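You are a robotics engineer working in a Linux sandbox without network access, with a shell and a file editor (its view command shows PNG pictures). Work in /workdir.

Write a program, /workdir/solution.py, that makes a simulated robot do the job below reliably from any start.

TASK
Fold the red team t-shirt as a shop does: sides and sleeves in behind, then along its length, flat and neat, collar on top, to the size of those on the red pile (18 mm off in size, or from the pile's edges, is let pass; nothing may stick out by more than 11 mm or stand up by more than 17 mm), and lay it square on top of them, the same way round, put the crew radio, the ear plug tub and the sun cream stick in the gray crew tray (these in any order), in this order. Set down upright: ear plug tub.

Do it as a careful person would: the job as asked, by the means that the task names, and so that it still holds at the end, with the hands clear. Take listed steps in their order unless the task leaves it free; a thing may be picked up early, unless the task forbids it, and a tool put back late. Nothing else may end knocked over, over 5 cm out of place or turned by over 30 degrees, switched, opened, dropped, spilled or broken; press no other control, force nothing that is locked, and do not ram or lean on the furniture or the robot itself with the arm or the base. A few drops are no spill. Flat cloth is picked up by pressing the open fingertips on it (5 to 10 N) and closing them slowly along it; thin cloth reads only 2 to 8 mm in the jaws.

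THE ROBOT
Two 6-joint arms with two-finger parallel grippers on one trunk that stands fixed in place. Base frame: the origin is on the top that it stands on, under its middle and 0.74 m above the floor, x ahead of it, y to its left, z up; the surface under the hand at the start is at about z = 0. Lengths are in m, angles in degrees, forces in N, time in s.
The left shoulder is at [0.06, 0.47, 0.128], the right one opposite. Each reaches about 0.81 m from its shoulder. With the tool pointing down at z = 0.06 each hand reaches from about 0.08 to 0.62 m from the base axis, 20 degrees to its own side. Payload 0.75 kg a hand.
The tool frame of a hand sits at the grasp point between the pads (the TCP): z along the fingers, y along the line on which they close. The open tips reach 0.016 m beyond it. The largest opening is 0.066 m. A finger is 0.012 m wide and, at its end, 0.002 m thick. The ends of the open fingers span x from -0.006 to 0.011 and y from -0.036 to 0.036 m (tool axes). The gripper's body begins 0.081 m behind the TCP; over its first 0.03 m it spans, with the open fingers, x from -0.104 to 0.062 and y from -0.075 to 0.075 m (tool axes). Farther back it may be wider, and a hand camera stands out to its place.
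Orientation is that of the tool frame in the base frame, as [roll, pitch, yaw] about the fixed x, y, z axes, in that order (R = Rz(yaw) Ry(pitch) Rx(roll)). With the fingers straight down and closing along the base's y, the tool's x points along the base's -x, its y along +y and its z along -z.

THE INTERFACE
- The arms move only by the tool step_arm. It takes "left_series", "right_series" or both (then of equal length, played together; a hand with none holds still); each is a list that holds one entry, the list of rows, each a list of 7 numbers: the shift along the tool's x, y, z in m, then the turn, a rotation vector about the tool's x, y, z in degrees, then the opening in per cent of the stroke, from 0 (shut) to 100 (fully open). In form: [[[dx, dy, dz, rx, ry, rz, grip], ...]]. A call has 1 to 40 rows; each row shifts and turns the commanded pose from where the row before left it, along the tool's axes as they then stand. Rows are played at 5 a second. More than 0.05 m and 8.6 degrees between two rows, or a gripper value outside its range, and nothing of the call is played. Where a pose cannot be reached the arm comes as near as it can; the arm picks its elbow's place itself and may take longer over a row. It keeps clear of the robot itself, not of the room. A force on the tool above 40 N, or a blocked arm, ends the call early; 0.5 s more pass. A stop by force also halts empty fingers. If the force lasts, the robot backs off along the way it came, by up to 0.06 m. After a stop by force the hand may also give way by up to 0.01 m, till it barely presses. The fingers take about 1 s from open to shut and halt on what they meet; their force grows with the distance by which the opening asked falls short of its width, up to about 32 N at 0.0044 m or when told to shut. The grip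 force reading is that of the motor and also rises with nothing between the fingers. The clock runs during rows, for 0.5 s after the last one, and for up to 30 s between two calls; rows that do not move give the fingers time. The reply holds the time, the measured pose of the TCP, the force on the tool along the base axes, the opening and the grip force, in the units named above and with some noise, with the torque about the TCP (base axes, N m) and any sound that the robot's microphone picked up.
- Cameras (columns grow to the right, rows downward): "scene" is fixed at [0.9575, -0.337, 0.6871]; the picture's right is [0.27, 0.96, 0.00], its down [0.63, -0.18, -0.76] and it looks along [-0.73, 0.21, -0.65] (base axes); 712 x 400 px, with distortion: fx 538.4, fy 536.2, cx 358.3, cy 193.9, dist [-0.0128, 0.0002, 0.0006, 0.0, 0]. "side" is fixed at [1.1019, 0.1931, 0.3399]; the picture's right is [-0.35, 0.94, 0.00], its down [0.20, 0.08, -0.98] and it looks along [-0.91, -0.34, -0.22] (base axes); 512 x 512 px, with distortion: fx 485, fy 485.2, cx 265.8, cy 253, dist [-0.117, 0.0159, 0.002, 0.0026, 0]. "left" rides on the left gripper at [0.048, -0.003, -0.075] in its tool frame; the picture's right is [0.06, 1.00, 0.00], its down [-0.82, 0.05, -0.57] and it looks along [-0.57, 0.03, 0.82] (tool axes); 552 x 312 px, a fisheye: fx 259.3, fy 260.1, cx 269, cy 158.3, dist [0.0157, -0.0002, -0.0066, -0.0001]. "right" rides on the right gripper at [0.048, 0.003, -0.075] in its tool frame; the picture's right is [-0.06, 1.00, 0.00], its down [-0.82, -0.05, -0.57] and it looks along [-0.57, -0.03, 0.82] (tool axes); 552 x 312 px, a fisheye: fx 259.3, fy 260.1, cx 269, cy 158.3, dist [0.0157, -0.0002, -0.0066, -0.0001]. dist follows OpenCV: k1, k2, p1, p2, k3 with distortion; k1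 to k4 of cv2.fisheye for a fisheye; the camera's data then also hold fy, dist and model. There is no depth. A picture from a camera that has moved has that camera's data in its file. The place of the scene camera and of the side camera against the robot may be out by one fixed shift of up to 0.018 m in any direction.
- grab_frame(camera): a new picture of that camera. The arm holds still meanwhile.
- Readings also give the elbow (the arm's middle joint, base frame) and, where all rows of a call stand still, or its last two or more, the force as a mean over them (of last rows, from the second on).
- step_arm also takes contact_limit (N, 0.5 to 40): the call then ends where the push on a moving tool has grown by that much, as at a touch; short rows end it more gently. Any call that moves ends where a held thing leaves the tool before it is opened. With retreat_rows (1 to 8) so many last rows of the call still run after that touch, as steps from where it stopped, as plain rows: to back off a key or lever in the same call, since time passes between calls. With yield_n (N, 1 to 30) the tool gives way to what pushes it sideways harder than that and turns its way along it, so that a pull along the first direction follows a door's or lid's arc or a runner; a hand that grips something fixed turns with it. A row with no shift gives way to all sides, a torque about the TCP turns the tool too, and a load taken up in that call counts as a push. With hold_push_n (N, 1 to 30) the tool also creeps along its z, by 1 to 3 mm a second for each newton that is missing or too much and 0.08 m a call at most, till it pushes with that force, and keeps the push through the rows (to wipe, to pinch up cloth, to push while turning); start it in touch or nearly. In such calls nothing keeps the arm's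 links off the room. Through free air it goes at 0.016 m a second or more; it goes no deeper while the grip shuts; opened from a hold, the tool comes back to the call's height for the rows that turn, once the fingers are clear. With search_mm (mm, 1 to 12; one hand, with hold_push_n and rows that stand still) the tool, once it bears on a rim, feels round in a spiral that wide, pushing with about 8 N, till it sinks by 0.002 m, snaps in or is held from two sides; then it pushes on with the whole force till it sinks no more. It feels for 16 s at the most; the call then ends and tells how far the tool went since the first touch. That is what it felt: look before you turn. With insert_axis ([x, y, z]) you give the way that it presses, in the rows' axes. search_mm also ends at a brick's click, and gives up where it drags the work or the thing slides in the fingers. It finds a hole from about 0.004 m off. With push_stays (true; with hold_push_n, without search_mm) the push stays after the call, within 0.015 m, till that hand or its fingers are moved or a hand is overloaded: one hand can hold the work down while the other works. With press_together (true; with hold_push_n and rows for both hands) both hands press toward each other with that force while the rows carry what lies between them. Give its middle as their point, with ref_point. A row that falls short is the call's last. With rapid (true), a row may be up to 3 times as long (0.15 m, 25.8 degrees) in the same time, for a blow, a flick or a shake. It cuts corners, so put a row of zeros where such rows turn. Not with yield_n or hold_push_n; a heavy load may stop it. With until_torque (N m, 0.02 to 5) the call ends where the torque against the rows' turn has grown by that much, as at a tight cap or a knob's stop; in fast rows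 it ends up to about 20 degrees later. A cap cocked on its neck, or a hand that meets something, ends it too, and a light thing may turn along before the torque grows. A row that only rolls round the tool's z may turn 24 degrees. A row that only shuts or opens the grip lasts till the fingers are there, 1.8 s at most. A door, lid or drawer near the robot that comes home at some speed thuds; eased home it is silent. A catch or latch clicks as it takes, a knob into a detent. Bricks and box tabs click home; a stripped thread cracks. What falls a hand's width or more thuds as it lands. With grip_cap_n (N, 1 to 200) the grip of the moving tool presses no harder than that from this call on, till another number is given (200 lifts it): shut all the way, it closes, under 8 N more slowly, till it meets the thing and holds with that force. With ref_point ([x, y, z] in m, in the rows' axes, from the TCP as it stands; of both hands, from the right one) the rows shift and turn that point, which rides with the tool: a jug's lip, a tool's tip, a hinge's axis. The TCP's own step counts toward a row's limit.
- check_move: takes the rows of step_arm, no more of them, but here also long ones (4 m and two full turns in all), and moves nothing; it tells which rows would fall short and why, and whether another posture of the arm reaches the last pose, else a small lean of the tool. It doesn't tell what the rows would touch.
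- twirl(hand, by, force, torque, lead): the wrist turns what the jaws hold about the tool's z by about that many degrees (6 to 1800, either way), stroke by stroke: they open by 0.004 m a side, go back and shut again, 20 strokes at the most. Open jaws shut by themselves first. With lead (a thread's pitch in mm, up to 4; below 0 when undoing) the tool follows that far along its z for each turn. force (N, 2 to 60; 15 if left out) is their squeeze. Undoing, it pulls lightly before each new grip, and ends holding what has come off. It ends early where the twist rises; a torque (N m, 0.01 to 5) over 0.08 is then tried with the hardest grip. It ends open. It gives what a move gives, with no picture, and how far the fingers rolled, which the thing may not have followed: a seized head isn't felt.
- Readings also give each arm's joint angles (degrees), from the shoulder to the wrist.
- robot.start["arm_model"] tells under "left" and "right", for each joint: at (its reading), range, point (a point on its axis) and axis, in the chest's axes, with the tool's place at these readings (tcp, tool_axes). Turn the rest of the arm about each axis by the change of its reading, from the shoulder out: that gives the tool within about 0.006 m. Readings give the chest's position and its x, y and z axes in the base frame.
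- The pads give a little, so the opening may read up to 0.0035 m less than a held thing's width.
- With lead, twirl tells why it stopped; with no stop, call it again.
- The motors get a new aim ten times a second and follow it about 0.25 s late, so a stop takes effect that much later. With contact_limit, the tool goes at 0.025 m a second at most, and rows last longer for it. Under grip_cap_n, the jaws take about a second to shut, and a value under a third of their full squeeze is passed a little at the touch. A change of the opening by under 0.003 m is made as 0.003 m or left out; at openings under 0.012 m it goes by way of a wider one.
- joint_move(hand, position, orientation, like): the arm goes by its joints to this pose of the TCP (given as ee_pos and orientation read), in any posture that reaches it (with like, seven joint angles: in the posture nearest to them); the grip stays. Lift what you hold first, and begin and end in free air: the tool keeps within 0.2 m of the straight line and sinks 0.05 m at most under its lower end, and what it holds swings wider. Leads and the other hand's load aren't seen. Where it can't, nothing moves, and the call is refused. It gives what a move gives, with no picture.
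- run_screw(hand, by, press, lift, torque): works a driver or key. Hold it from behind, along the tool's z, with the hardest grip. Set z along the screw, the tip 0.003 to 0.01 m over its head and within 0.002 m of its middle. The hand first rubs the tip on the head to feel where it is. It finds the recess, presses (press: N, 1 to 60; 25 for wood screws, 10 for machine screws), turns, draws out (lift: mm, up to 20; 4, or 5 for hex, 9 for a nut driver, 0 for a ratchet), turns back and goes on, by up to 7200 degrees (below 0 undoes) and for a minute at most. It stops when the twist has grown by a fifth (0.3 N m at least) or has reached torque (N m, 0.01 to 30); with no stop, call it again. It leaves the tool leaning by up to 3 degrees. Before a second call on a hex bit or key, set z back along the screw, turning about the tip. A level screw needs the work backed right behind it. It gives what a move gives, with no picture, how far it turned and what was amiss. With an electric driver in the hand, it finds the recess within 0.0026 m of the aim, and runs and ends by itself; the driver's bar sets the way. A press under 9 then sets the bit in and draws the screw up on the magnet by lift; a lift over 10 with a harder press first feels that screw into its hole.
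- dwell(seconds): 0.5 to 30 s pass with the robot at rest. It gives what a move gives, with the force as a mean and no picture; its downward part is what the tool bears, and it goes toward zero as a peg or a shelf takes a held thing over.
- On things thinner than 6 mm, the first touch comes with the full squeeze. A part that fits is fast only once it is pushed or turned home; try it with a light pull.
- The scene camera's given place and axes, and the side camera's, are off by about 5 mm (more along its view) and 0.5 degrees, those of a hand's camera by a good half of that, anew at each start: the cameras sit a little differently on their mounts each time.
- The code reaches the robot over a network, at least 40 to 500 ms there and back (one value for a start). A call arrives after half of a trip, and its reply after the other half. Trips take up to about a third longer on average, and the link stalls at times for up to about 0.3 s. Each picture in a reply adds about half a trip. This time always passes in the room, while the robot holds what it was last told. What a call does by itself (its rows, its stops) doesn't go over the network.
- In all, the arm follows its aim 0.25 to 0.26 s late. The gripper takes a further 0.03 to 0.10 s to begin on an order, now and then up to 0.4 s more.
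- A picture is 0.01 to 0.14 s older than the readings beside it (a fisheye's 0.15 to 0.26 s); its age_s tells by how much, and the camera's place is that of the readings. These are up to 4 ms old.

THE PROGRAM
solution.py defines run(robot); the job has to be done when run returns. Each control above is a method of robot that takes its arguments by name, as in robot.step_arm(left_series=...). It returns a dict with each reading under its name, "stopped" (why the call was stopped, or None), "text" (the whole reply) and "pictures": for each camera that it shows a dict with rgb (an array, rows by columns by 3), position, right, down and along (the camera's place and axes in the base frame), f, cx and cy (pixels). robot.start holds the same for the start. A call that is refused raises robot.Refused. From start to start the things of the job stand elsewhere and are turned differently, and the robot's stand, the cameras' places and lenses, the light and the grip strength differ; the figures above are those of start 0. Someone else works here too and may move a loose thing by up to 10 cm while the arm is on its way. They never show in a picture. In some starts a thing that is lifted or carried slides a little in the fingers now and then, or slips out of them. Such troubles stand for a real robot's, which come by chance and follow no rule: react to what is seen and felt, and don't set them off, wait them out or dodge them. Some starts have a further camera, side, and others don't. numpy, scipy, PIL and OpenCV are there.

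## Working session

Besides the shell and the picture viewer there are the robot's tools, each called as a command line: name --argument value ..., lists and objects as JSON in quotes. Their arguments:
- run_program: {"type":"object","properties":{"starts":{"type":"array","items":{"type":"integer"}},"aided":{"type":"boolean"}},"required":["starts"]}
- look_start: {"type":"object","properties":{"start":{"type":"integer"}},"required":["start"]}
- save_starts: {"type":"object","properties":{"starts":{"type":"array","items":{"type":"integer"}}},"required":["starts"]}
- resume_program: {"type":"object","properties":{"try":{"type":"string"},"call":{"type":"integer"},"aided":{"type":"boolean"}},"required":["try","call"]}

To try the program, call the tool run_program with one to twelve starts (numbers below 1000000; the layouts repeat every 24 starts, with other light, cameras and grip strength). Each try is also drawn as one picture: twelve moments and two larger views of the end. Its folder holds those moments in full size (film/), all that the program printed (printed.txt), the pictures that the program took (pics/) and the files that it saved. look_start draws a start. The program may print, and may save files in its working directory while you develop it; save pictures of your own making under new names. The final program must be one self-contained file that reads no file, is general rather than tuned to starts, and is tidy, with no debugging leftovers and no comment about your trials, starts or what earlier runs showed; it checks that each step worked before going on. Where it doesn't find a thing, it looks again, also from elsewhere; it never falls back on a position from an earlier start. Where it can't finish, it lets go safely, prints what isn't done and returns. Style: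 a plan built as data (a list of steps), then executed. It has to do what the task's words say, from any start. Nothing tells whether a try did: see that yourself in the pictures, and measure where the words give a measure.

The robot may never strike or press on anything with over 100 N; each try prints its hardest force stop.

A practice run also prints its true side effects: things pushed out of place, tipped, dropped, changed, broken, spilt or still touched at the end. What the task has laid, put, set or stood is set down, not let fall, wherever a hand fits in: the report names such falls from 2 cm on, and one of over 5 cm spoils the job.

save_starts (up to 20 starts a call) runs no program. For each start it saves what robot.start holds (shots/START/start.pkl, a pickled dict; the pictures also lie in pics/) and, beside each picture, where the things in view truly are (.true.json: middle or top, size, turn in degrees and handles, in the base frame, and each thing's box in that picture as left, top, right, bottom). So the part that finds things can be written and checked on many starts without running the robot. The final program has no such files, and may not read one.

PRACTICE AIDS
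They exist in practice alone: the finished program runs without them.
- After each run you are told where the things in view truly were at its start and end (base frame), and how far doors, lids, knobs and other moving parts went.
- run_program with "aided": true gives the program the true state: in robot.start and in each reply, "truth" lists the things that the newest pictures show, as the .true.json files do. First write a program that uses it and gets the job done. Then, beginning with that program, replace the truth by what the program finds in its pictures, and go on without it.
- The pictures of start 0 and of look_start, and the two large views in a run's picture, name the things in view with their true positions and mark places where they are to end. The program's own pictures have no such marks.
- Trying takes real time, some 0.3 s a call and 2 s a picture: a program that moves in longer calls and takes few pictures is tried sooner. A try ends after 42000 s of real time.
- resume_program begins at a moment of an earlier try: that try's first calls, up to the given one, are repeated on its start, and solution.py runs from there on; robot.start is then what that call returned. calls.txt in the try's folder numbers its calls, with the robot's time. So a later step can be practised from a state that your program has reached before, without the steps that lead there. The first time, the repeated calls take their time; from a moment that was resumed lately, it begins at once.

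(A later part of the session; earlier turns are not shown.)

```bash
cd /workdir; cat src/30_vision.py src/40_calibrate.py
```

```text
# ---------------------------------------------------------------- pictures

class View:
    """A picture with its camera, whose place is corrected by what is known of the errors."""

    def __init__(self, rig, camera, picture):
        self.rig, self.camera, self.picture = rig, camera, picture
        self.rgb = cv2.GaussianBlur(picture["rgb"].astype(np.float32), (0, 0), 0.8)
        self.given = (np.asarray(picture["position"], float),
                      np.column_stack([picture["right"], picture["down"], picture["along"]]))
        if camera in HANDS:
            arm = rig.arms[camera]
            tcp, axes = arm.read(rig.reply)
            self.joints = arm.inverse(tcp, axes)
            self.given = axes.T @ (self.given[0] - tcp), axes.T @ self.given[1]
        self.focal = np.array([picture["f"], picture.get("fy", picture["f"])])
        self.centre = np.array([picture["cx"], picture["cy"]])
        self.lens = np.asarray(picture.get("dist", np.zeros(5)), float)
        self.fisheye = picture.get("model") == "fisheye"

    def place(self, errors=None):
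        """The camera's true position and axes."""
        position, axes = self.given
        if self.camera not in HANDS:
            errors = self.rig.scene_errors if errors is None else errors
            return position + errors[:3], axes @ turn(errors[3:])
        arm = self.rig.arms[self.camera]
        errors = arm.errors if errors is None else errors
        tcp, tool = arm.true_tcp(self.joints, errors)
        return tcp + tool @ (position + errors[9:12]), tool @ turn(errors[12:15]) @ axes

    def rays(self, pixels):
        """Unit rays through pixels, in the camera's axes."""
        flat = (np.asarray(pixels, float).reshape(-1, 2) - self.centre) / self.focal
        if not len(flat):
            return np.zeros((0, 3))
        if not self.fisheye:
            flat = cv2.undistortPoints(flat[:, None], np.eye(3), self.lens)[:, 0]
            return unit(np.c_[flat, np.ones(len(flat))])
        angle = radius = np.linalg.norm(flat, axis=1)
        for _ in range(6):
            angle = radius / np.polyval([*self.lens[3::-1], 1], angle ** 2)
        return np.c_[unit(flat) * np.sin(angle)[:, None], np.cos(angle)]

    def pixels(self, points):
        """Pixels of points in the base frame; far outside the picture for those behind the camera."""
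        position, axes = self.place()
        own = (np.asarray(points, float) - position) @ axes
        angle = np.arctan2(np.linalg.norm(own[..., :2], axis=-1), own[..., 2])[..., None]
        if self.fisheye:
            flat = unit(own[..., :2]) * angle * np.polyval([*self.lens[3::-1], 1], angle ** 2)
        else:
            k1, k2, p1, p2, k3 = self.lens
            a, b = np.moveaxis(own[..., :2] / np.maximum(own[..., 2:], 1e-3), -1, 0)
            r2 = a * a + b * b
            gain = np.polyval([k3, k2, k1, 1], r2)
            flat = np.stack([a * gain + 2 * p1 * a * b + p2 * (r2 + 2 * a * a),
                             b * gain + 2 * p2 * a * b + p1 * (r2 + 2 * b * b)], -1)
        return np.where(angle < (1.3 if self.fisheye else 0.85), flat * self.focal + self.centre, -1e4)

    def on_level(self, rays, z, errors=None):
        """Where rays meet the level z."""
        position, axes = self.place(errors)
        rays = rays @ axes.T
        return position[:2] + rays[:, :2] * ((z - position[2]) / np.minimum(rays[:, 2], -0.02))[:, None]

    def sample(self, image, points):
        """Values of an image of this view at points of the base frame; 0 outside it."""
        pixels = self.pixels(points).astype(np.float32)
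        return cv2.remap(image.astype(np.float32), pixels[..., 0], pixels[..., 1], cv2.INTER_LINEAR)

    def red(self):
        r, g, b = np.moveaxis(self.rgb, -1, 0)
        return ndimage.binary_opening((r - g > 0.2 * (r + g + 20)) & (r > 35) & (g - b < 0.25 * (r - g)))

    def pale(self):
        return (self.rgb.min(-1) > 75) & (self.rgb.min(-1) > 0.75 * self.rgb.max(-1))

    def cloth_edge(self):
        """Pixels, to a fraction, where red cloth ends against the pale table."""
        mask = ndimage.binary_fill_holes(self.red())
        contours = cv2.findContours(mask.astype(np.uint8), cv2.RETR_EXTERNAL, cv2.CHAIN_APPROX_NONE)[0]
        pixels = np.vstack([np.zeros((0, 2), int)] + [c[:, 0] for c in contours if len(c) > 60])
        slope = np.gradient(cv2.GaussianBlur(mask.astype(np.float32), (0, 0), 2.0))
        outward = -unit(np.stack(slope[::-1], -1)[pixels[:, 1], pixels[:, 0]])
        steps = np.arange(-5, 6.01, 0.25)
        across = pixels[:, None] + steps[:, None] * outward[:, None]
        green = ndimage.map_coordinates(self.rgb[..., 1], [across[..., 1], across[..., 0]], order=1)
        inside, outside = green[:, :8], green[:, -10:]
        clear = ((outside.mean(1) > np.maximum(70, 1.7 * inside.mean(1))) & (inside.min(1) > 0)
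                 & (outside.min(1) > 0.8 * outside.mean(1)))
        rise = np.gradient(green, axis=1)
        rise = np.maximum(rise - 0.5 * rise.max(1, keepdims=True), 0)
        return (pixels + outward * ((rise * steps).sum(1) / (rise.sum(1) + 1e-9))[:, None])[clear]


def table_grid(x_range, y_range, step, z):
    x, y = np.meshgrid(np.arange(*x_range, step), np.arange(*y_range, step), indexing="ij")
    return np.stack([x, y, np.full_like(x, z)], -1)


# ---------------------------------------------------------------- the open shirt, and calibration on it

# The shirt's pattern: u from the collar's tips to the hem, v across; one half, then mirrored.
HALF_PATTERN = np.array([(0.0175, 0), (0.0155, 0.0241), (0.0088, 0.0469), (0, 0.0573), (0.0125, 0.0705),
                         (0.0503, 0.1688), (0.1198, 0.2854), (0.2239, 0.2199), (0.2067, 0.182), (0.5036, 0.182)])
PATTERN = np.vstack([HALF_PATTERN, (HALF_PATTERN * [1, -1])[:0:-1]])
SHIRT_LENGTH, SHIRT_HALF_WIDTH = HALF_PATTERN[-1]
CLOTH_Z = 0.003

# Looks at the open shirt for the left hand, mirrored for the right: u, v, height, yaw, lean, roll.
CALIBRATION_LOOKS = [(0.10, 0.14, 0.22, 0, -15, 0), (0.16, 0.20, 0.13, 35, 0, 0), (0.05, 0.06, 0.08, 0, 0, 0),
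                     (0.16, 0.16, 0.12, -40, 0, 22), (0.26, 0.20, 0.17, -85, 0, 0), (0.36, 0.22, 0.10, -110, 10, 0),
                     (0.38, 0.16, 0.09, -20, 15, -20), (0.30, 0.14, 0.18, 10, 5, 0)]


def rest_pose(hand):
    return Pose(np.array([0.24, 0.36 if hand == "left" else -0.36, 0.24]), tool_axes(), STROKE)


def match_open_shirt(views):
    """The rough place of the open shirt, and the share of its pattern that is seen to be red."""
    step, corner = 0.005, np.array([-0.1, -0.7])
    grid = table_grid((corner[0], 0.9), (corner[1], 0.7), step, CLOTH_Z)
    evidence = np.clip(sum(view.sample(view.red() * 1.0 - view.pale(), grid) for view in views), -1, 1)
    best = (-np.inf, None)
    for yaw in range(-30, 31, 3):
        outline = Frame(0.15, 0.42, yaw).to_table(PATTERN) / step
        inside = cv2.fillPoly(np.zeros((155, 168), np.uint8), [np.round(outline[:, ::-1]).astype(np.int32)], 1)
        template = 2.0 * inside - cv2.dilate(inside, np.ones((9, 9), np.uint8))
        scores = cv2.matchTemplate(evidence, template.astype(np.float32), cv2.TM_CCORR) / np.abs(template).sum()
        place = corner + step * np.array(np.unravel_index(scores.argmax(), scores.shape)) + [0.15, 0.42]
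        best = max(best, (scores.max(), Frame(*place, yaw)), key=lambda pair: pair[0])
    return best[1], best[0]


def calibrate(rig, views, shirt):
    """Fit the shirt's place and the errors of both arms and the scene camera to the shirt's outline."""
    count = len(Arm.ERROR_SPREAD)
    share = {"left": slice(3, 3 + count), "right": slice(3 + count, 3 + 2 * count), "scene": slice(3 + 2 * count, None)}
    edges = [(view, view.rays(view.cloth_edge()[::4])) for view in views]

    def residuals_for(x):
        pairs = []
        for view, rays in edges:
            errors = x[share[view.camera]]
            own = Frame(*x[:3]).to_own(view.on_level(rays, CLOTH_Z, errors))
            side, distance = nearest_side(own, PATTERN)
            keep = (distance < 0.04) & (rays @ view.place(errors)[1][2] < -0.35)
            pairs.append((view, rays[keep], side[keep]))

        def residuals(x):
            corners = np.c_[Frame(*x[:3]).to_table(PATTERN), np.full(len(PATTERN), CLOTH_Z)]
            out = []
            for view, rays, side in pairs:
                position, axes = view.place(x[share[view.camera]])
                planes = unit(np.cross(corners - position, np.roll(corners, -1, 0) - position)) @ axes
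                out.append((rays * planes[side]).sum(1) * view.focal[0])
            return np.concatenate(out)
        return residuals

    spread = np.r_[0.05, 0.05, 5, Arm.ERROR_SPREAD, Arm.ERROR_SPREAD, [0.012] * 3, [0.5] * 3]
    start = np.r_[shirt.x, shirt.y, shirt.yaw, np.zeros(len(spread) - 3)]
    x, misfit = robust_fit(residuals_for, start, spread, [16, 16, 12, 8, 8, 6, 4, 4, 3, 2, 2, 1.5, 1, 1, 0.7, 0.7, 0.7])
    if len(misfit) < 400 or np.median(np.abs(misfit)) > 0.8:
        raise Failed("the shirt's outline does not fit the pictures")
    rig.scene_errors = x[share["scene"]]
    for arm in rig.arms.values():
        joints = arm.joints_for(arm.pose)
        arm.errors = x[share[arm.name]]
        tcp, axes = arm.true_tcp(joints)
        arm.pose = Pose(tcp + TIP * axes[:, 2], axes, arm.pose.opening)
    return Frame(*x[:3]), misfit


def find_open_shirt(rig):
    views = [rig.look("scene")]
    for hand, arm in rig.arms.items():
        rig.move({hand: [Pose(np.array([0.20, 0.18 * arm.side, 0.24]), tool_axes(-20 * arm.side, -10), STROKE)]}, rest=2)
        views.append(rig.look(hand))
        rig.move({hand: [rest_pose(hand)]})
    shirt, score = match_open_shirt(views)
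    if score < 0.5:
        raise Failed("the open shirt is not to be seen")
    for hand, arm in rig.arms.items():
        for u, v, z, yaw, lean, roll in CALIBRATION_LOOKS:
            axes = tool_axes(shirt.yaw + yaw * arm.side, lean, roll * arm.side)
            rig.move({hand: [Pose(shirt.at(u, v * arm.side, z), axes)]}, rest=2)
            views.append(rig.look(hand))
        rig.move({hand: [rest_pose(hand)]})
    return calibrate(rig, views, shirt) + (views, shirt, score)
```

```bash
cd /workdir; cat dev/fold_common.py dev/dbg.py dev/b.sh dev/go.sh
```

```text
PRESS_DEPTH = 0.008

def lean_to_reach(arm, tip, yaw, margin=0.004):
    for lean in range(0, 46):
        if arm.stretch(tip, tool_axes(yaw, lean)) <= WRIST_REACH - margin:
            break
    return lean

def pinch(rig, grips, opening=0.036, depth=PRESS_DEPTH):
    rig.move({h: [Pose(p.tip + 0.10 * UP, p.axes, opening), Pose(p.tip + 0.025 * UP)] for h, p in grips.items()}, speed=0.2, rest=1)
    say(rig, 'above', grips)
    rows = rig.route({h: [Pose(p.tip - depth * UP)] for h, p in grips.items()}, speed=0.05, rest=1)
    for h in rows:
        last = rows[h][-1]
        rows[h] += [last._replace(opening=o, tip=last.tip + 0.0002 * (-1) ** i * UP) for i, o in enumerate([*np.arange(opening - 0.006, 0.0125, -0.006), 0, 0, 0, 0, 0])]
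    rig.run(rows)
    say(rig, 'closed', grips)
    if min(rig.reply[h + '_grip_force'] for h in grips) < 12:
        rig.run({h: [rig.arms[h].pose._replace(tip=p.tip + 0.003 * UP)] * 2 for h, p in grips.items()})
        say(rig, 'closed2', grips)

def snap(rig, tag, *cams):
    dump_views([rig.look(c) for c in cams], tag)

def looks(rig, tag, items):
    vs = []
    for h, p, yaw, lean in items:
        rig.move({h: [Pose(np.array(p, float), tool_axes(yaw, lean), STROKE)]}, speed=0.22, rest=2); vs.append(rig.look(h))
        rig.move({h: [rest_pose(h)]}, speed=0.22)
    dump_views(vs, tag)

def side_fold(rig, shirt, s, v_line, drag, tag, u_s=0.055, u_h=0.465, h_s=0.19, h_h=0.105, t_s=0.20, t_h=0.135, roll=30, film=True,
              path=((0.12, 0.14), (0.4, 0.62), (0.6, 0.76), (0.8, 0.88), (1, 1))):
    hem, top = ('right', 'left') if s < 0 else ('left', 'right')
    at = {hem: shirt.at(u_h, v_line, CLOTH_Z), top: shirt.at(u_s, v_line, CLOTH_Z)}
    lean = {h: lean_to_reach(rig.arms[h], at[h], shirt.yaw) for h in at}
    print('lean', lean)
    pinch(rig, {h: Pose(at[h], tool_axes(shirt.yaw, lean[h])) for h in at})
    span = u_h - u_s + 0.003
    def both(in_s, z_s, in_h, z_h, f, r):
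        du = np.sqrt(span ** 2 - (in_s - in_h) ** 2 - (z_s - z_h) ** 2)
        uh = u_h + 0.005 * f
        tilt = np.degrees(np.arctan2(z_s - z_h, du)); yaw = shirt.yaw + np.degrees(np.arctan2(s * (in_s - in_h), du))
        return {hem: Pose(shirt.at(uh, v_line - s * in_h, z_h), tool_axes(yaw, lean[hem] - tilt * 0.5, -s * r)),
                top: Pose(shirt.at(uh - du, v_line - s * in_s, z_s), tool_axes(yaw, lean[top] - tilt))}
    i_s, i_h = t_s - drag, t_h - drag
    def ways(points): return {h: [p[h] for p in points] for h in at}
    rig.move(ways([both(i_s * f ** 1.6, 0.008 + (h_s - 0.008) * f, i_h * f ** 1.6, 0.008 + (h_h - 0.008) * f, f, roll * f) for f in (0.0, 0.2, 0.45, 0.72, 1.0)]), speed=0.17)
    say(rig, 'up')
    if film: snap(rig, tag + '_up', 'scene', 'side')
    pts = [both(i_s - t_s * a, h_s + (0.013 - h_s) * b, i_h - t_h * a, h_h + (0.013 - h_h) * b, 1 - a, roll * min(1, 2.4 - 2 * a)) for a, b in path]
    if film:
        rig.move(ways(pts[:2]), speed=0.15); snap(rig, tag + '_m1', 'scene')
        rig.move(ways(pts[2:3]), speed=0.15); snap(rig, tag + '_m2', 'scene')
        rig.move(ways(pts[3:]), speed=0.15)
        snap(rig, tag + '_down', 'scene', 'side')
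    else:
        rig.move(ways(pts), speed=0.15)
    say(rig, 'down')
    out = s * heading(shirt.yaw + 90)
    rig.move({h: [Pose(p.tip + 0.004 * out, None, 0.018), Pose(p.tip + 0.012 * out, None, 0.024), Pose(p.tip + 0.022 * out + 0.006 * UP), Pose(p.tip + 0.03 * out + 0.03 * UP), Pose(p.tip + 0.03 * out + 0.12 * UP)] for h, p in pts[-1].items()}, speed=0.12)
    rig.move({h: [rest_pose(h)] for h in HANDS}, speed=0.22)
    snap(rig, tag + '_end', 'scene', 'side'); print(true_shirt(rig))

def length_fold(rig, shirt, tag, u_f=0.26, v=0.082, lean=25, height=0.262, back=0.21, travel=0.285, film=True, opening=0.04,
                path=((0.1, 0.1), (0.45, 0.55), (0.8, 0.88), (1, 1))):
    def both(u, z, spread=0.002, roll=0):
        return {h: Pose(shirt.at(u, a.side * (v + spread), z), tool_axes(shirt.yaw - 90 * a.side, lean, -a.side * roll)) for h, a in rig.arms.items()}
    def ways(points): return {h: [p[h] for p in points] for h in HANDS}
    pinch(rig, both(u_f, CLOTH_Z + 0.002, 0), opening)
    rig.move(ways([both(u_f - back * f ** 1.6, 0.01 + (height - 0.01) * f) for f in (0.0, 0.2, 0.45, 0.72, 1.0)]), speed=0.17)
    say(rig, 'up')
    if film: snap(rig, tag + '_up', 'scene', 'side')
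    pts = [both(u_f - back + travel * a, height + (0.02 - height) * b, roll=20 * a) for a, b in path]
    if film:
        rig.move(ways(pts[:2]), speed=0.15); snap(rig, tag + '_m1', 'scene', 'side')
        rig.move(ways(pts[2:]), speed=0.15)
        snap(rig, tag + '_down', 'scene', 'side')
    else:
        rig.move(ways(pts), speed=0.15)
    say(rig, 'down')
    out = heading(shirt.yaw)
    rig.move({h: [Pose(p.tip + 0.004 * out, None, 0.020), Pose(p.tip + 0.012 * out, None, 0.028), Pose(p.tip + 0.022 * out + 0.006 * UP), Pose(p.tip + 0.03 * out + 0.03 * UP), Pose(p.tip + 0.03 * out + 0.12 * UP)] for h, p in pts[-1].items()}, speed=0.12)
    rig.move({h: [rest_pose(h)] for h in HANDS}, speed=0.22)
    snap(rig, tag + '_end', 'scene', 'side'); print(true_shirt(rig))

def quick_fold(rig, shirt, tag, rows, u_f=0.26, v=0.082, lean=25, opening=0.04):
    def both(u, z, spread=0.002, roll=0):
        return {h: Pose(shirt.at(u, a.side * (v + spread), z), tool_axes(shirt.yaw - 90 * a.side, lean, -a.side * roll), 0) for h, a in rig.arms.items()}
    pinch(rig, both(u_f, CLOTH_Z + 0.002, 0), opening)
    pts = [both(u_f + du, z, roll=r) for du, z, r in rows]
    t = rig.reply['time_s']
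    rig.run({h: [p[h] for p in pts] for h in HANDS}, rapid=True)
    say(rig, 'down'); print('rows', len(rows), 'took', rig.reply['time_s'] - t)
    out = heading(shirt.yaw)
    rig.move({h: [Pose(p.tip + 0.004 * out, None, 0.020), Pose(p.tip + 0.012 * out, None, 0.028), Pose(p.tip + 0.022 * out + 0.006 * UP), Pose(p.tip + 0.03 * out + 0.03 * UP), Pose(p.tip + 0.03 * out + 0.12 * UP)] for h, p in pts[-1].items()}, speed=0.12)
    rig.move({h: [rest_pose(h)] for h in HANDS}, speed=0.22)
    snap(rig, tag + '_end', 'scene', 'side'); print(true_shirt(rig))

def stroke(rig, shirt, tag, legs, u_f=0.26, v=0.082, lean=25, opening=0.04, speed=0.17, z0=0.005, film=True):
    def both(u, z, spread=0.002, roll=0):
        return {h: Pose(shirt.at(u, a.side * (v + spread), z), tool_axes(shirt.yaw - 90 * a.side, lean, -a.side * roll), 0) for h, a in rig.arms.items()}
    pinch(rig, both(u_f, z0, 0), opening)
    for i, leg in enumerate(legs):
        pts = [both(u_f + du, z, roll=r) for du, z, r in leg]
        rig.move({h: [p[h] for p in pts] for h in HANDS}, speed=speed)
        if film: snap(rig, f'{tag}_m{i}', 'scene', 'side')
    say(rig, 'down')
    out = heading(shirt.yaw)
    rig.move({h: [Pose(p.tip + 0.004 * out, None, 0.020), Pose(p.tip + 0.012 * out, None, 0.028), Pose(p.tip + 0.022 * out + 0.006 * UP), Pose(p.tip + 0.03 * out + 0.03 * UP), Pose(p.tip + 0.02 * out + 0.12 * UP)] for h, p in pts[-1].items()}, speed=0.12)
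    rig.move({h: [rest_pose(h)] for h in HANDS}, speed=0.22)
    snap(rig, tag + '_end', 'scene', 'side'); print(true_shirt(rig))

def scoop(rig, edge, base_z, roll=-45, w=0.05, under=0.012, hand='left'):
    def lower(v, z):
        A = tool_axes(edge.yaw, 0, roll)
        return Pose(edge.at(0, v, base_z + z) - A[:, 1] * w / 2, A, w)
    rows = rig.route({hand: [lower(0.03, 0.08), lower(0.02, 0.015)]}, speed=0.2, rest=1)
    rig.run(rows)
    rows = rig.route({hand: [lower(0.015, -0.003), lower(-under, -0.003)]}, speed=0.06)[hand]
    p = rows[-1]
    rows += [p._replace(opening=o) for o in [0.042, 0.034, 0.026, 0.018]]
    rows += [p._replace(opening=0, tip=p.tip + 0.0002 * (-1) ** i * UP) for i in range(4)]
    rig.run({hand: rows})
    say(rig, 'closed', [hand])
    return -edge.to_own(rig.where(hand).tip)[1]

def let_go(rig, yaw, hand='left'):
    p = rig.arms[hand].pose; out = heading(yaw + 90)
    rig.move({hand: [Pose(p.tip + 0.001 * UP, None, 0.022), Pose(p.tip + 0.003 * UP + 0.008 * out, None, 0.03), Pose(p.tip + 0.005 * UP + 0.06 * out), Pose(p.tip + 0.08 * UP + 0.08 * out)]}, speed=0.12)

def whip(rig, shirt, tag, slow, fast, u_f=0.26, v=0.082, lean=25, opening=0.04):
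    def both(u, z, spread=0.002):
        return {h: Pose(shirt.at(u, a.side * (v + spread), z), tool_axes(shirt.yaw - 90 * a.side, lean), 0) for h, a in rig.arms.items()}
    pinch(rig, both(u_f, 0.005, 0), opening)
    pts = [both(u_f + du, z) for du, z in slow]
    rows = rig.route({h: [p[h] for p in pts] for h in HANDS}, speed=0.2)
    pts = [both(u_f + du, z) for du, z in fast]
    t = rig.reply['time_s']
    rig.run({h: rows[h] + [p[h] for p in pts] for h in HANDS}, rapid=True)
    say(rig, 'down'); print('rows', len(rows['left']) + len(pts), 'took', rig.reply['time_s'] - t)
    out = heading(shirt.yaw)
    rig.move({h: [Pose(p.tip + 0.004 * out, None, 0.020), Pose(p.tip + 0.012 * out, None, 0.028), Pose(p.tip + 0.022 * out + 0.006 * UP), Pose(p.tip + 0.03 * out + 0.03 * UP), Pose(p.tip + 0.02 * out + 0.12 * UP)] for h, p in pts[-1].items()}, speed=0.12)
    rig.move({h: [rest_pose(h)] for h in HANDS}, speed=0.22)
    snap(rig, tag + '_end', 'scene', 'side'); print(true_shirt(rig))

def end_axes(arm, yaw, lean=45, toe=40):
    return tool_axes(yaw + arm.side * (90 - toe), 0, -arm.side * lean)

def end_scoop(rig, frame, v=0.078, under=0.025, w=0.05, lean=45, toe=40, run_in=0.075):
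    """frame: middle of the hem half's end"""
    def lower(arm, s, z):
        A = end_axes(arm, frame.yaw, lean, toe)
        tip = frame.at(under, arm.side * (v + 0.008), z) + s * heading(frame.yaw - arm.side * toe)
        return Pose(tip - arm.side * A[:, 1] * w / 2, A, w)
    rig.move({h: [lower(a, -run_in - 0.02, 0.10), lower(a, -run_in - 0.005, 0.015)] for h, a in rig.arms.items()}, speed=0.2, rest=1)
    rows = rig.route({h: [lower(a, -run_in, -0.003), lower(a, 0, -0.003)] for h, a in rig.arms.items()}, speed=0.08)
    for h in rows:
        p = rows[h][-1]
        rows[h] += [p._replace(opening=o) for o in [0.042, 0.034, 0.026, 0.018]]
        rows[h] += [p._replace(opening=0, tip=p.tip + 0.0002 * (-1) ** i * UP) for i in range(4)]
    rig.run(rows)
    say(rig, 'closed')
    return {h: frame.to_own(rig.where(h).tip) for h in HANDS}

def side_axes(arm, yaw, roll=40, lean=0):
    return tool_axes(yaw, lean, -arm.side * roll)

def side_scoop(rig, frame, v=0.1075, under=0.02, w=0.05, roll=40, outside=0.03):
    def lower(arm, s, z):
        A = side_axes(arm, frame.yaw, roll)
        return Pose(frame.at(0, arm.side * (v + s), z) - arm.side * A[:, 1] * w / 2, A, w)
    rig.move({h: [lower(a, outside + 0.01, 0.10), lower(a, outside + 0.003, 0.015)] for h, a in rig.arms.items()}, speed=0.2, rest=1)
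    rows = rig.route({h: [lower(a, outside, -0.003), lower(a, -under, -0.003)] for h, a in rig.arms.items()}, speed=0.08)
    for h in rows:
        p = rows[h][-1]
        rows[h] += [p._replace(opening=o) for o in [0.042, 0.034, 0.026, 0.018]]
        rows[h] += [p._replace(opening=0, tip=p.tip + 0.0002 * (-1) ** i * UP) for i in range(4)]
    rig.run(rows)
    say(rig, 'closed')
    return {h: frame.to_own(rig.where(h).tip) for h in HANDS}

PILE = np.array([0.122, 0.1075])

def glide(a, b, share):
    """The frame part of the way from a to b, on the arc that a steady push follows."""
    angle = b.yaw - a.yaw
    chord = np.array([b.x - a.x, b.y - a.y, 0.0])
    scale = np.sin(np.radians(share * angle / 2)) / np.sin(np.radians(angle / 2)) if abs(angle) > 0.01 else share
    shift = scale * turn(UP * (share - 1) * angle / 2) @ chord
    return Frame(a.x + shift[0], a.y + shift[1], a.yaw + share * angle)

def push(rig, pile, goal, side, offset, lean=25, flip=False, speed=0.08, z=0.007):
    """side: the direction of the pushed side's inward normal in the pile's frame"""
    half = PILE[0] if side % 180 == 0 else PILE[1]
    def pose(frame, gap, z):
        face = Frame(frame.x, frame.y, frame.yaw + side)
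        axes = tool_axes(face.yaw + 180, -lean) if flip else tool_axes(face.yaw, lean)
        return Pose(face.at(-half - gap - (0.010 if flip else 0.005), offset, z), axes, STROKE)
    path = [pose(pile, 0.025, 0.12), pose(pile, 0.02, z)]
    print('q', [np.round(rig.arms['left'].joints_for(p)) for p in (path[0], pose(goal, 0, 0.011))])
    rig.jump('left', path[0])
    rig.move({'left': path[1:]}, speed=0.2)
    rig.move({'left': [pose(glide(pile, goal, f), 0, z) for f in np.linspace(0, 1, 7)]}, speed=speed)
    say(rig, 'pushed', ['left'])
    rig.move({'left': [pose(goal, 0.02, 0.013), pose(goal, 0.03, 0.12)]}, speed=0.2)

def true_pile(rig):
    return [(t['centre'], t['yaw'] - 90) for t in rig.robot.truth or [] if t['name'] == 'folded team t-shirt']

def over(rig, tag, x, y, yaw=0):
    rig.move({'left': [Pose(np.array([x - 0.12, y, 0.26]), tool_axes(yaw, -15), STROKE)]}, speed=0.22, rest=2)
    snap(rig, tag, 'scene', 'left'); print(tag, true_pile(rig))

def release(rig, yaw):
    def away(h):
        p = rig.arms[h].pose; out = heading(yaw + rig.arms[h].side * 90)
        return [Pose(p.tip + 0.001 * UP, None, 0.022), Pose(p.tip + 0.003 * UP + 0.008 * out, None, 0.03), Pose(p.tip + 0.005 * UP + 0.055 * out), Pose(p.tip + 0.08 * UP + 0.06 * out)]
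    rig.move({h: away(h) for h in HANDS}, speed=0.12)

def qs(rig, tag):
    print(tag, [np.round(rig.reply[h + '_joint angles']) for h in HANDS])

def feel_table(rig, hands, step=0.002):
    sunk, free = dict.fromkeys(hands, 0.0), set(hands)
    for _ in range(7):
        before = {hand: rig.where(hand).tip[2] for hand in free}
        rig.move({hand: [Pose(rig.arms[hand].pose.tip - step * UP)] for hand in free}, rest=1)
        for hand, z in before.items():
            moved = z - rig.where(hand).tip[2]
            print('feel', hand, round(moved * 1e3, 1), rig.reply[hand + '_ft_force'])
            if moved < 0.4 * step:
                free.remove(hand)
                sunk[hand] += max(moved, 0)
            else:
                sunk[hand] += step
        if not free:
            return sunk
    raise Failed("the table is not to be felt")

def side_scoop(rig, frame, v=0.1075, under=0.02, w=0.05, roll=35, outside=0.025, clear=0.003):
    def lower(arm, s, z):
        A = side_axes(arm, frame.yaw, roll)
        return Pose(frame.at(0, arm.side * (v + s), z) - arm.side * A[:, 1] * w / 2, A, w)
    rig.move({h: [lower(a, outside + 0.01, 0.10), lower(a, outside, 0.02), lower(a, outside, 0.003)] for h, a in rig.arms.items()}, speed=0.2, rest=2)
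    sunk = feel_table(rig, HANDS); print('sunk', sunk)
    table = {h: (rig.where(h).tip + a.side * rig.where(h).axes[:, 1] * w / 2)[2] for h, a in rig.arms.items()}
    rig.move({h: [lower(a, s, 0.003 - sunk[h] + clear + dz) for s, dz in ((outside + 0.003, 0.005), (outside - 0.008, 0.002), (outside - 0.018, 0), (-under, 0))] for h, a in rig.arms.items()}, speed=0.055)
    for h, a in rig.arms.items():
        p = rig.where(h); print('slid', h, 'low', np.round(1e3 * (p.tip + a.side * p.axes[:, 1] * w / 2), 1), 'table', round(1e3 * table[h], 1), rig.reply[h + '_ft_force'])
    rows = {}
    for h in HANDS:
        p = rig.arms[h].pose
        rows[h] = [p._replace(opening=o, tip=p.tip - 0.0012 * i * UP) for i, o in enumerate([0.042, 0.034, 0.026, 0.018], 1)]
        p = rows[h][-1]
        rows[h] += [p._replace(opening=0, tip=p.tip + 0.0002 * (-1) ** i * UP) for i in range(4)]
    rig.run(rows)
    say(rig, 'closed')
    return {h: frame.to_own(rig.where(h).tip) for h in HANDS}

def profile(rig, tag, x, y, z=0.0, hand='left', yaws=(-90,)):
    vs = []
    for yaw in yaws:
        p = np.array([x, y, z + 0.026]) - 0.165 * heading(yaw)
        rig.move({hand: [Pose(p + 0.10 * UP - 0.02 * heading(yaw), tool_axes(yaw, 52), STROKE), Pose(p)]}, speed=0.22, rest=2)
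        v = rig.look(hand); v.picture['rgb'] = v.picture['rgb']; vs.append(v)
        rig.move({hand: [Pose(p + 0.10 * UP - 0.02 * heading(yaw))]}, speed=0.22)
    dump_views(vs, tag)
import pickle, json, time
np.set_printoptions(linewidth=200, suppress=True, precision=4)
T0 = time.time()
def say(rig, tag, hands=HANDS):
    for h in hands:
        w = rig.where(h); a = rig.arms[h]; L = rig.reply
        print(f"{tag:9s} t={L['time_s']:.1f} rt={time.time()-T0:.0f} {h[0]} tip={np.round(w.tip*1e3,1)} err={np.round((w.tip-a.pose.tip)*1e3,1)} rerr={np.round(turn_of(w.axes@a.pose.axes.T),1)} F={L[h+'_ft_force']} w={L[h+'_width']} g={L[h+'_grip_force']}")
def dump_views(views, name):
    out = []
    for v in views:
        p, A = v.place(); c = dict(v.picture); c['position'] = p; c['right'], c['down'], c['along'] = A.T; c['name'] = v.camera; out.append(c)
    pickle.dump(out, open(name + '.pkl', 'wb'))
def state(rig, **more):
    d = dict(scene=rig.scene_errors.tolist(), **more)
    for h, a in rig.arms.items():
        d[h] = dict(errors=a.errors.tolist(), aim=[x.tolist() for x in a.aim], pose=[a.pose.tip.tolist(), a.pose.axes.tolist(), a.pose.opening], trend=a.trend.tolist())
    return d
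def restore(rig, d):
    rig.scene_errors = np.array(d['scene'])
    for h, a in rig.arms.items():
        e = d[h]; a.errors = np.array(e['errors']); a.aim = tuple(np.array(x) for x in e['aim']); a.pose = Pose(np.array(e['pose'][0]), np.array(e['pose'][1]), e['pose'][2]); a.trend = np.array(e['trend'])
class Counted:
    """counts calls so that checkpoints can name their call number"""
    def __init__(s, robot, n=0): s._r = robot; s.n = n; s.start = robot.start; s.Refused = robot.Refused; s.truth = robot.start.get('truth')
    def __getattr__(s, name):
        f = getattr(s._r, name)
        def g(*a, **k):
            s.n += 1; r = f(*a, **k)
            if r.get('truth'): s.truth = r['truth']
            return r
        return g
def checkpoint(rig, tag, **more):
    json.dump(state(rig, call=rig.robot.n, **more), open(f'ck_{tag}.json', 'w')); print('checkpoint', tag, 'call', rig.robot.n)
def true_shirt(rig):
    return [t for t in rig.robot.truth or [] if t['name'] == 'red team t-shirt']
def resync(robot, call, opening=None):
    rig = Rig(Counted(robot, call)); restore(rig, CK)
    for a in rig.arms.values():
        a.pose = a.pose._replace(opening=rig.width(a.name) if opening is None else opening); rig.resume_from_reading(a)
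    return rig
def in_frame(rig, F):
    t = true_shirt(rig)[0]; r = lambda p: np.round(np.r_[F.to_own(np.array(p)), p[2]] * 1e3).astype(int).tolist()
    print('TRUE corners', sorted(r(p) for p in t['corners']), 'own', [r(p) for p in t['own_corners']], 'neck', r(t['neck']), 'top', t['top_z'], 'centre', r(t['centre']))
#!/bin/bash
# b.sh exp.py [checkpoint.json]
cd /workdir
cat src/[0-8]*.py dev/dbg.py dev/fold_common.py > solution.py
if [ -n "$2" ]; then echo "CK = json.loads('''$(cat $2)''')" >> solution.py; python3 -c "import json;print('resume at call',json.load(open('$2'))['call'])"; fi
cat $1 >> solution.py; python3 -m py_compile solution.py; date
#!/bin/bash
# go.sh cols H items... : show the newest run
cd /workdir; date; R=$(ls runs | tail -1 | cut -c1-3); rm -f view/a.png; python3 dev/sv.py $R a "$@"
```

```bash
cd /workdir; for f in dev/e26.py dev/e27.py dev/e28.py dev/e29.py dev/e30.py dev/sv.py dev/cam.py dev/truth.py dev/pileo.py dev/feas.py dev/pv.py; do echo "=== $f"; cat $f; done
```

```text
=== dev/e26.py
def run(robot):
    rig = Rig(Counted(robot, CK['call'])); restore(rig, CK)
    end = Frame(0.42, 0.012, -2.0)
    held = side_scoop(rig, end, v=0.11, under=0.016, roll=35, outside=0.025); print(held)
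    def both(frame, du, z, spread=0.003, roll=42):
        return {h: Pose(frame.at(du, held[h][1] + a.side * spread, z), side_axes(a, frame.yaw, roll), 0) for h, a in rig.arms.items()}
    def ways(points): return {h: [p[h] for p in points] for h in HANDS}
    goal = Frame(0.19, -0.01, 0)
    rig.move(ways([both(end, -0.02, 0.025), both(goal, 0.02, 0.025), both(goal, 0, 0.015)]), speed=0.12)
    say(rig, 'down'); qs(rig, 'down'); snap(rig, 't0', 'scene', 'side')
    release(rig, 0)
    rig.move({h: [rest_pose(h)] for h in HANDS}, speed=0.22)
    snap(rig, 't1', 'scene', 'side'); print(true_shirt(rig))
    pile = Frame(0.414, 0.466, 2.0)
    face = Frame(0.414, 0.466, -2.5); ang = -27; c = 0.205 * heading(face.yaw - 90 + ang / 2)
    push(rig, face, Frame(face.x + c[0], face.y + c[1], face.yaw + ang), -90, 0.045, 35, z=0.005)
    over(rig, 'p1', 0.37, 0.27, -20)
    rig.move({'left': [Pose(np.array([0.14, 0.0, 0.26]), tool_axes(0, -15), STROKE)]}, speed=0.22, rest=2)
    snap(rig, 'p2', 'left')
    rig.move({h: [rest_pose(h)] for h in HANDS}, speed=0.22)
    checkpoint(rig, 'p')
=== dev/e27.py
def run(robot):
    rig = Rig(Counted(robot, CK['call'])); restore(rig, CK)
    end = Frame(0.180, -0.012, 0)
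    held = side_scoop(rig, end, v=0.11, under=0.016, roll=43, outside=0.025); print(held)
    def both(frame, du, z, spread=0.003, roll=42):
        return {h: Pose(frame.at(du, held[h][1] + a.side * spread, z), side_axes(a, frame.yaw, roll), 0) for h, a in rig.arms.items()}
    def ways(points): return {h: [p[h] for p in points] for h in HANDS}
    pile = Frame(0.369, 0.285, -23); T = 0.041
    rig.move(ways([both(end, 0.0, 0.04), both(end, 0.02, 0.10), both(end, 0.08, 0.18), both(end, 0.14, 0.25), both(pile, 0.095, T + 0.205, roll=50)]), speed=0.17, rest=2)
    say(rig, 'up'); qs(rig, 'up'); snap(rig, 't1', 'scene', 'side')
    arc = [both(pile, 0.118 - r * np.cos(np.radians(t)), T + 0.015 + r * np.sin(np.radians(t)), roll=50) for t, r in ((81, 0.148), (55, 0.158), (30, 0.168), (12, 0.175), (0, 0.175))]
    rig.move(ways(arc[:1]), speed=0.12); snap(rig, 't2', 'scene', 'side')
    rig.move(ways(arc[1:]), speed=0.12)
    say(rig, 'down'); qs(rig, 'down'); snap(rig, 't3', 'scene', 'side')
    release(rig, pile.yaw)
    rig.move({'right': [rest_pose('right')]}, speed=0.22)
    over(rig, 'p1', 0.37, 0.27, -20); snap(rig, 't4', 'scene', 'side'); print(true_shirt(rig))
    checkpoint(rig, 't')
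=== dev/e28.py
def run(robot):
    rig = Rig(Counted(robot, CK['call'])); restore(rig, CK)
    frame = Frame(0.180, -0.012, 0); v = 0.11; w = 0.05; roll = 35
    def lower(arm, s, z):
        A = side_axes(arm, frame.yaw, roll)
        return Pose(frame.at(0, arm.side * (v + s), z) - arm.side * A[:, 1] * w / 2, A, w)
    def tell(tag):
        for h, a in rig.arms.items():
            p = rig.where(h); print(tag, h, 'low', np.round(1e3 * (p.tip + a.side * p.axes[:, 1] * w / 2), 1), 'err', np.round(1e3 * (p.tip - a.pose.tip), 1), rig.reply[h + '_ft_force'], np.round(rig.reply[h + '_joint angles']))
    rig.move({h: [lower(a, 0.07, 0.10), lower(a, 0.07, 0.015)] for h, a in rig.arms.items()}, speed=0.2, rest=1); tell('15')
    for z in (0.008, 0.004, 0.001, -0.002, -0.005, 0.001):
        print(rig.play(rig.route({h: [lower(a, 0.07, z)] for h, a in rig.arms.items()}, speed=0.05, rest=1))); tell(f'z {z}')
    for s in (0.055, 0.04, 0.025):
        print(rig.play(rig.route({h: [lower(a, s, 0.001)] for h, a in rig.arms.items()}, speed=0.05))); tell(f's {s}')
=== dev/e29.py
def run(robot):
    rig = resync(robot, 130, 0)
    pile = Frame(0.367, 0.284, -22)
    for i in range(3):
        rig.move({h: [Pose(a.pose.tip - 0.012 * heading(-23))] for h, a in rig.arms.items()}, speed=0.06)
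        snap(rig, f't{i}', 'side'); in_frame(rig, pile)
    release(rig, pile.yaw)
    snap(rig, 't4', 'scene', 'side'); in_frame(rig, pile); print(true_pile(rig))
=== dev/e30.py
def run(robot):
    rig = Rig(Counted(robot, CK['call'])); restore(rig, CK)
    profile(rig, 'p', 0.475, 0.012, yaws=(-90, -50))
    rig.move({'left': [rest_pose('left')]}, speed=0.22)
    profile(rig, 'q', 0.475, 0.012, hand='right', yaws=(45,))
=== dev/sv.py
import sys, glob, pickle, cv2, numpy as np
sys.path.insert(0,'dev'); from cam import *
# sv.py run out cols H item...   item = tag:index[:o[:z]] (o = ortho)   env X0 X1 Y0 Y1
import os
run,out,cols,H=sys.argv[1],sys.argv[2],int(sys.argv[3]),int(sys.argv[4])
d=sorted(glob.glob(f'runs/{run}*'))[0]
B=[float(x) for x in os.environ.get('B','0.05,0.68,-0.25,0.35').split(',')]
CR=os.environ.get('CR')
ims=[]
for it in sys.argv[5:]:
    p=it.split(':'); vs=pickle.load(open(f'{d}/{p[0]}.pkl','rb'))
    for i in (range(len(vs)) if len(p)<2 or p[1]=='' else [int(p[1])]):
        c=vs[i]; im=c['rgb']
        if len(p)>2: im=ortho(c,im,*B,z=float(p[3]) if len(p)>3 else 0.004,res=(B[1]-B[0])/H)
        elif CR and c['name'] in ('scene','side'):
            a=[float(x) for x in CR.split(',')]
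            P=project(c,[[x,y,z] for x in B[:2] for y in B[2:] for z in (0,a[0])]); lo=np.maximum(P.min(0),0).astype(int); hi=P.max(0).astype(int)
            im=im[lo[1]:hi[1],lo[0]:hi[0]]
        im=cv2.resize(im,(int(im.shape[1]*H/im.shape[0]),H),interpolation=cv2.INTER_CUBIC)
        im=np.clip(255*(im/255.)**0.8*1.15,0,255).astype(np.uint8)[:,:,::-1].copy()
        cv2.putText(im,f'{p[0]}:{i} {c["name"]}',(4,H-8),0,0.5,(0,255,255),1); ims.append(im)
rows=[np.hstack(ims[i:i+cols]) for i in range(0,len(ims),cols)]
W=max(r.shape[1] for r in rows)
cv2.imwrite(f'view/{out}.png',np.vstack([np.pad(r,((0,0),(0,W-r.shape[1]),(0,0))) for r in rows]))
=== dev/cam.py
import numpy as np, cv2, json, pickle
def project(c, P):
    P=np.asarray(P,float); sh=P.shape[:-1]; P=P.reshape(-1,3)-np.asarray(c['position'])
    x=P@np.asarray(c['right']); y=P@np.asarray(c['down']); z=P@np.asarray(c['along'])
    k=c['dist']
    if c['model']=='fisheye':
        r=np.hypot(x,y)+1e-12; t=np.arctan2(r,z); t2=t*t
        td=t*(1+t2*(k[0]+t2*(k[1]+t2*(k[2]+t2*k[3]))))
        u=x/r*td; v=y/r*td; bad=t>1.35
    else:
        zz=np.maximum(z,1e-3); a=x/zz; b=y/zz; r2=a*a+b*b
        g=1+r2*(k[0]+r2*(k[1]+r2*k[4]))
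        u=a*g+2*k[2]*a*b+k[3]*(r2+2*a*a); v=b*g+k[2]*(r2+2*b*b)+2*k[3]*a*b; bad=(z<1e-3)|(r2>1.5)
    o=np.stack([u*c['f']+c['cx'],v*c['fy']+c['cy']],-1); o[bad]=-1e4
    return o.reshape(sh+(2,))
def ortho(c,rgb,x0=0.0,x1=0.7,y0=-0.55,y1=0.7,z=0.003,res=0.001,grid=True):
    xs=np.arange(x0,x1,res); ys=np.arange(y0,y1,res)
    X,Y=np.meshgrid(xs,ys,indexing='ij')
    uv=project(c,np.stack([X,Y,np.full_like(X,z)],-1)).astype(np.float32)
    im=cv2.remap(rgb,uv[...,0],uv[...,1],cv2.INTER_CUBIC)
    if grid:
        im=im.copy()
        for x in np.arange(np.ceil(x0*10-1e-6)/10,x1,0.1):
            i=int(round((x-x0)/res)); im[i,::4]=(0,255,255); cv2.putText(im,f'{x:.1f}',(2,i+12),0,0.4,(0,255,255),1)
        for y in np.arange(np.ceil(y0*10-1e-6)/10,y1,0.1):
            j=int(round((y-y0)/res)); im[::4,j]=(0,255,255); cv2.putText(im,f'{y:.1f}',(j+2,12),0,0.4,(0,255,255),1)
    return im
def load(png):
    c=json.load(open(png[:-4]+'.json')); rgb=cv2.imread(png)[:,:,::-1].copy(); return c,rgb

from scipy import ndimage as ndi
from scipy.spatial.transform import Rotation as Rot
from scipy.optimize import least_squares
def rays(c,uv):
    """unit rays in camera axes"""
    K=np.array([[c['f'],0,c['cx']],[0,c['fy'],c['cy']],[0,0,1.]]); uv=np.asarray(uv,float).reshape(-1,2); k=np.asarray(c['dist'],float)
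    if c['model']=='fisheye':
        a=(uv-[c['cx'],c['cy']])/[c['f'],c['fy']]; td=np.linalg.norm(a,axis=1)+1e-12; t=td.copy()
        for _ in range(6): t2=t*t; t=td/(1+t2*(k[0]+t2*(k[1]+t2*(k[2]+t2*k[3]))))
        return np.c_[a/td[:,None]*np.sin(t)[:,None],np.cos(t)]
    a=cv2.undistortPoints(uv[:,None],K,k)[:,0]; d=np.c_[a,np.ones(len(a))]
    return d/np.linalg.norm(d,axis=1)[:,None]
def axes(c): return np.c_[c['right'],c['down'],c['along']]
def redness(rgb):
    f=cv2.GaussianBlur(rgb.astype(np.float32),(0,0),0.8)
    return f,(f[...,0]-f[...,1])/(f[...,0]+f[...,1]+20)
def red_mask(rgb):
    f,r=redness(rgb)
    m=(r>0.2)&(f[...,0]>35)&((f[...,1]-f[...,2])<0.25*(f[...,0]-f[...,1]))
    return ndi.binary_opening(m,iterations=1)
def edges(rgb):
    f,r=redness(rgb); m=ndi.binary_fill_holes(red_mask(rgb))
    cs,_=cv2.findContours(m.astype(np.uint8),cv2.RETR_EXTERNAL,cv2.CHAIN_APPROX_NONE)
    cs=[c[:,0] for c in cs if len(c)>60]
    if not cs: return np.zeros((0,2))
    p=np.vstack(cs).astype(float)
    s=cv2.GaussianBlur(m.astype(np.float32),(0,0),2.0); gy,gx=np.gradient(s)
    i=p.astype(int); n=-np.c_[gx[i[:,1],i[:,0]],gy[i[:,1],i[:,0]]]; n/=np.linalg.norm(n,axis=1)[:,None]+1e-9
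    t=np.arange(-5,6.01,0.25); q=p[:,None]+t[None,:,None]*n[:,None]
    G=ndi.map_coordinates(f[...,1],[q[...,1],q[...,0]],order=1,mode='constant',cval=0)
    lo=G[:,:8].mean(1); hi=G[:,-10:].mean(1)
    ok=(hi>1.7*lo)&(hi>70)&(G[:,:8].min(1)>0)&(G[:,-10:].min(1)>0.8*hi)
    d=np.maximum(np.gradient(G,axis=1),0); d=np.maximum(d-0.5*d.max(1)[:,None],0)
    tt=(d*t).sum(1)/(d.sum(1)+1e-9)
    return (p+tt[:,None]*n)[ok]
def poly_dist(P,poly):
    a=poly; b=np.roll(poly,-1,0); e=b-a; L=np.linalg.norm(e,axis=1); e=e/L[:,None]
    d=P[:,None]-a[None]; t=np.clip((d*e).sum(-1),0,L); r=d-t[...,None]*e; D=np.linalg.norm(r,axis=-1); j=D.argmin(1); k=np.arange(len(P))
    return D[k,j]*np.sign(r[k,j,0]*e[j,1]-r[k,j,1]*e[j,0]),j
HALF=[(0.016,0),(0.014,0.03),(0.009,0.047),(0,0.058),(0.011,0.071),(0.044,0.153),(0.114,0.276),(0.220,0.222),(0.206,0.182),(0.5,0.182)]
def shirt_poly(half=HALF):
    h=np.array(half); return np.vstack([h,(h*[1,-1])[:0:-1]])
def on_plane(pos,A,d,z):
    w=d@A.T; return (pos+w*((z-pos[2])/np.minimum(w[:,2],-0.05))[:,None])[:,:2]
=== dev/truth.py
import json,glob,numpy as np
def things(s):
    T={}
    for f in glob.glob(f'shots/{s}/pics/*.true.json'):
        d=json.load(open(f))
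        for t in (d if isinstance(d,list) else d.get('things',d)):
            n=t['name']
            if n=='folded team t-shirt': n='upper' if t['centre'][2]>0.02 else 'lower'
            if 'centre' in t: T[n]=t
    return T
if __name__=='__main__':
  for s in range(24):
    T=things(s); p=T.get('upper'); sh=T['red team t-shirt']
    if p:
        c=np.array(p['centre'][:2]); a=np.radians(p['yaw']-90); u=np.array([np.cos(a),np.sin(a)]); v=np.array([-u[1],u[0]])
        nr=c-.122*u-.1075*v; fr=c+.122*u-.1075*v
        print(s,'hem',sh['own_corners'][0][0],'yc',sh['centre'][1],'pile',c,p['yaw']-90,'NR',nr.round(3),'reach',round(np.linalg.norm(nr-[.06,-.47]),3),'FR',fr.round(3))
    else: print(s,'no pile')
=== dev/pileo.py
import sys, glob, pickle, cv2, numpy as np
sys.path.insert(0,'dev'); from cam import *
ims=[]
for run,tag,i,F,z in (('029','p0',1,(.414,.472,5),.033),('029','p1',1,(.341,.268,8),.033),('031','p1',1,(.367,.284,-22),.033),('031','p2',0,(.232,-.011,0),.015)):
    c=pickle.load(open(sorted(glob.glob(f'runs/{run}*'))[0]+f'/{tag}.pkl','rb'))[i]
    a=np.radians(F[2]); u=np.array([np.cos(a),np.sin(a),0]); v=np.array([-u[1],u[0],0]); r=.0007
    V,U=np.meshgrid(np.arange(-.15,.15,r),np.arange(-.16,.16,r))
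    P=project(c,(np.array([F[0],F[1],z])+U[...,None]*u+V[...,None]*v).reshape(-1,3)).reshape(*U.shape,2).astype(np.float32)
    im=cv2.remap(c['rgb'],P[...,0],P[...,1],cv2.INTER_CUBIC)[:,:,::-1].copy()
    q=lambda uu,vv:(int((vv+.15)/r),int((uu+.16)/r))
    cv2.rectangle(im,q(-.122,-.1075),q(.122,.1075),(0,255,0),1); ims.append(im); print(np.round(c['position'],3))
cv2.imwrite('view/a.png',np.hstack(ims))
=== dev/feas.py
import glob
exec(''.join(open(f).read() for f in sorted(glob.glob('/workdir/src/[0-3]*.py'))))
LO=np.array([-175,-104,2,-175,-105,-175]); HI=np.array([175,70,178,175,126,175])
L,R=Arm('left'),Arm('right')
def side_axes(arm,yaw,roll,lean=0): return tool_axes(yaw,lean,-arm.side*roll)
def ok(arm,tip,A):
    s=arm.stretch(tip,A)
    q=arm.joints_for(Pose(tip,A))
    return s,q
if __name__=='__main__':
  np.set_printoptions(linewidth=200,suppress=True,precision=0)
  for psi in (0,-15,-25):
    print('psi',psi)
    for x in np.arange(0.20,0.41,0.04):
        best=None
        for y in np.arange(0.15,0.45,0.005):
            F=Frame(x,y,psi)
            s=max(R.stretch(F.at(u,-0.072,z),side_axes(R,psi,r)) for u,z,r in ((0.11,0.25,65),(0.10,0.21,65),(-0.057,0.057,60)))
            if s<0.585: best=y
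        if best is None: continue
        F=Frame(x,best,psi)
        print(' x %.2f ymax %.3f'%(x,best),'FR',(F.at(.122,-.107)[:2]*1e3),'NL-base %.3f'%np.linalg.norm(F.at(-.122,.107)[:2]-[.06,.47]),[ok(L,F.at(u,0.072,z),side_axes(L,psi,r))[1] for u,z,r in ((0.10,0.23,55),(-0.057,0.057,50))],ok(R,F.at(-.057,-.072,.057),side_axes(R,psi,60))[1])
=== dev/pv.py
import sys, glob, pickle, cv2, numpy as np
sys.path.insert(0,'dev'); from cam import *
# pv.py run:tag:i ... : profile on the vertical plane .165+.09 ahead of the camera, with a mm scale
ims=[]
for it in sys.argv[1:]:
    run,tag,i=it.split(':'); c=pickle.load(open(sorted(glob.glob(f'runs/{run}*'))[0]+f'/{tag}.pkl','rb'))[int(i)]
    f=np.array(c['along'])*[1,1,0]; f/=np.linalg.norm(f); r=np.cross(f,[0,0,1]); o=np.array(c['position'])*[1,1,0]+0.19*f
    a,z=np.meshgrid(np.arange(-.17,.17,.0003),np.arange(c['position'][2]+.045,c['position'][2]-.06,-.0003))
    P=project(c,(o+a[...,None]*r+z[...,None]*np.array([0,0,1])).reshape(-1,3)).reshape(*a.shape,2).astype(np.float32)
    im=cv2.remap(c['rgb'],P[...,0],P[...,1],cv2.INTER_CUBIC); im=np.clip(255*(im/255.)**0.7,0,255).astype(np.uint8)[:,:,::-1].copy()
    for h in np.arange(0,.1,.01):
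        y=int((z[0,0]-h)/.0003); cv2.line(im,(0,y),(40,y),(0,255,255),1); cv2.line(im,(im.shape[1]-40,y),(im.shape[1],y),(0,255,255),1); cv2.putText(im,'%d'%round(h*1e3),(42,y+4),0,.4,(0,255,255),1)
    cv2.putText(im,it+' cam z %.3f'%c['position'][2],(90,14),0,.5,(255,0,0),1); ims.append(im)
cv2.imwrite('view/a.png',np.vstack(ims))
```

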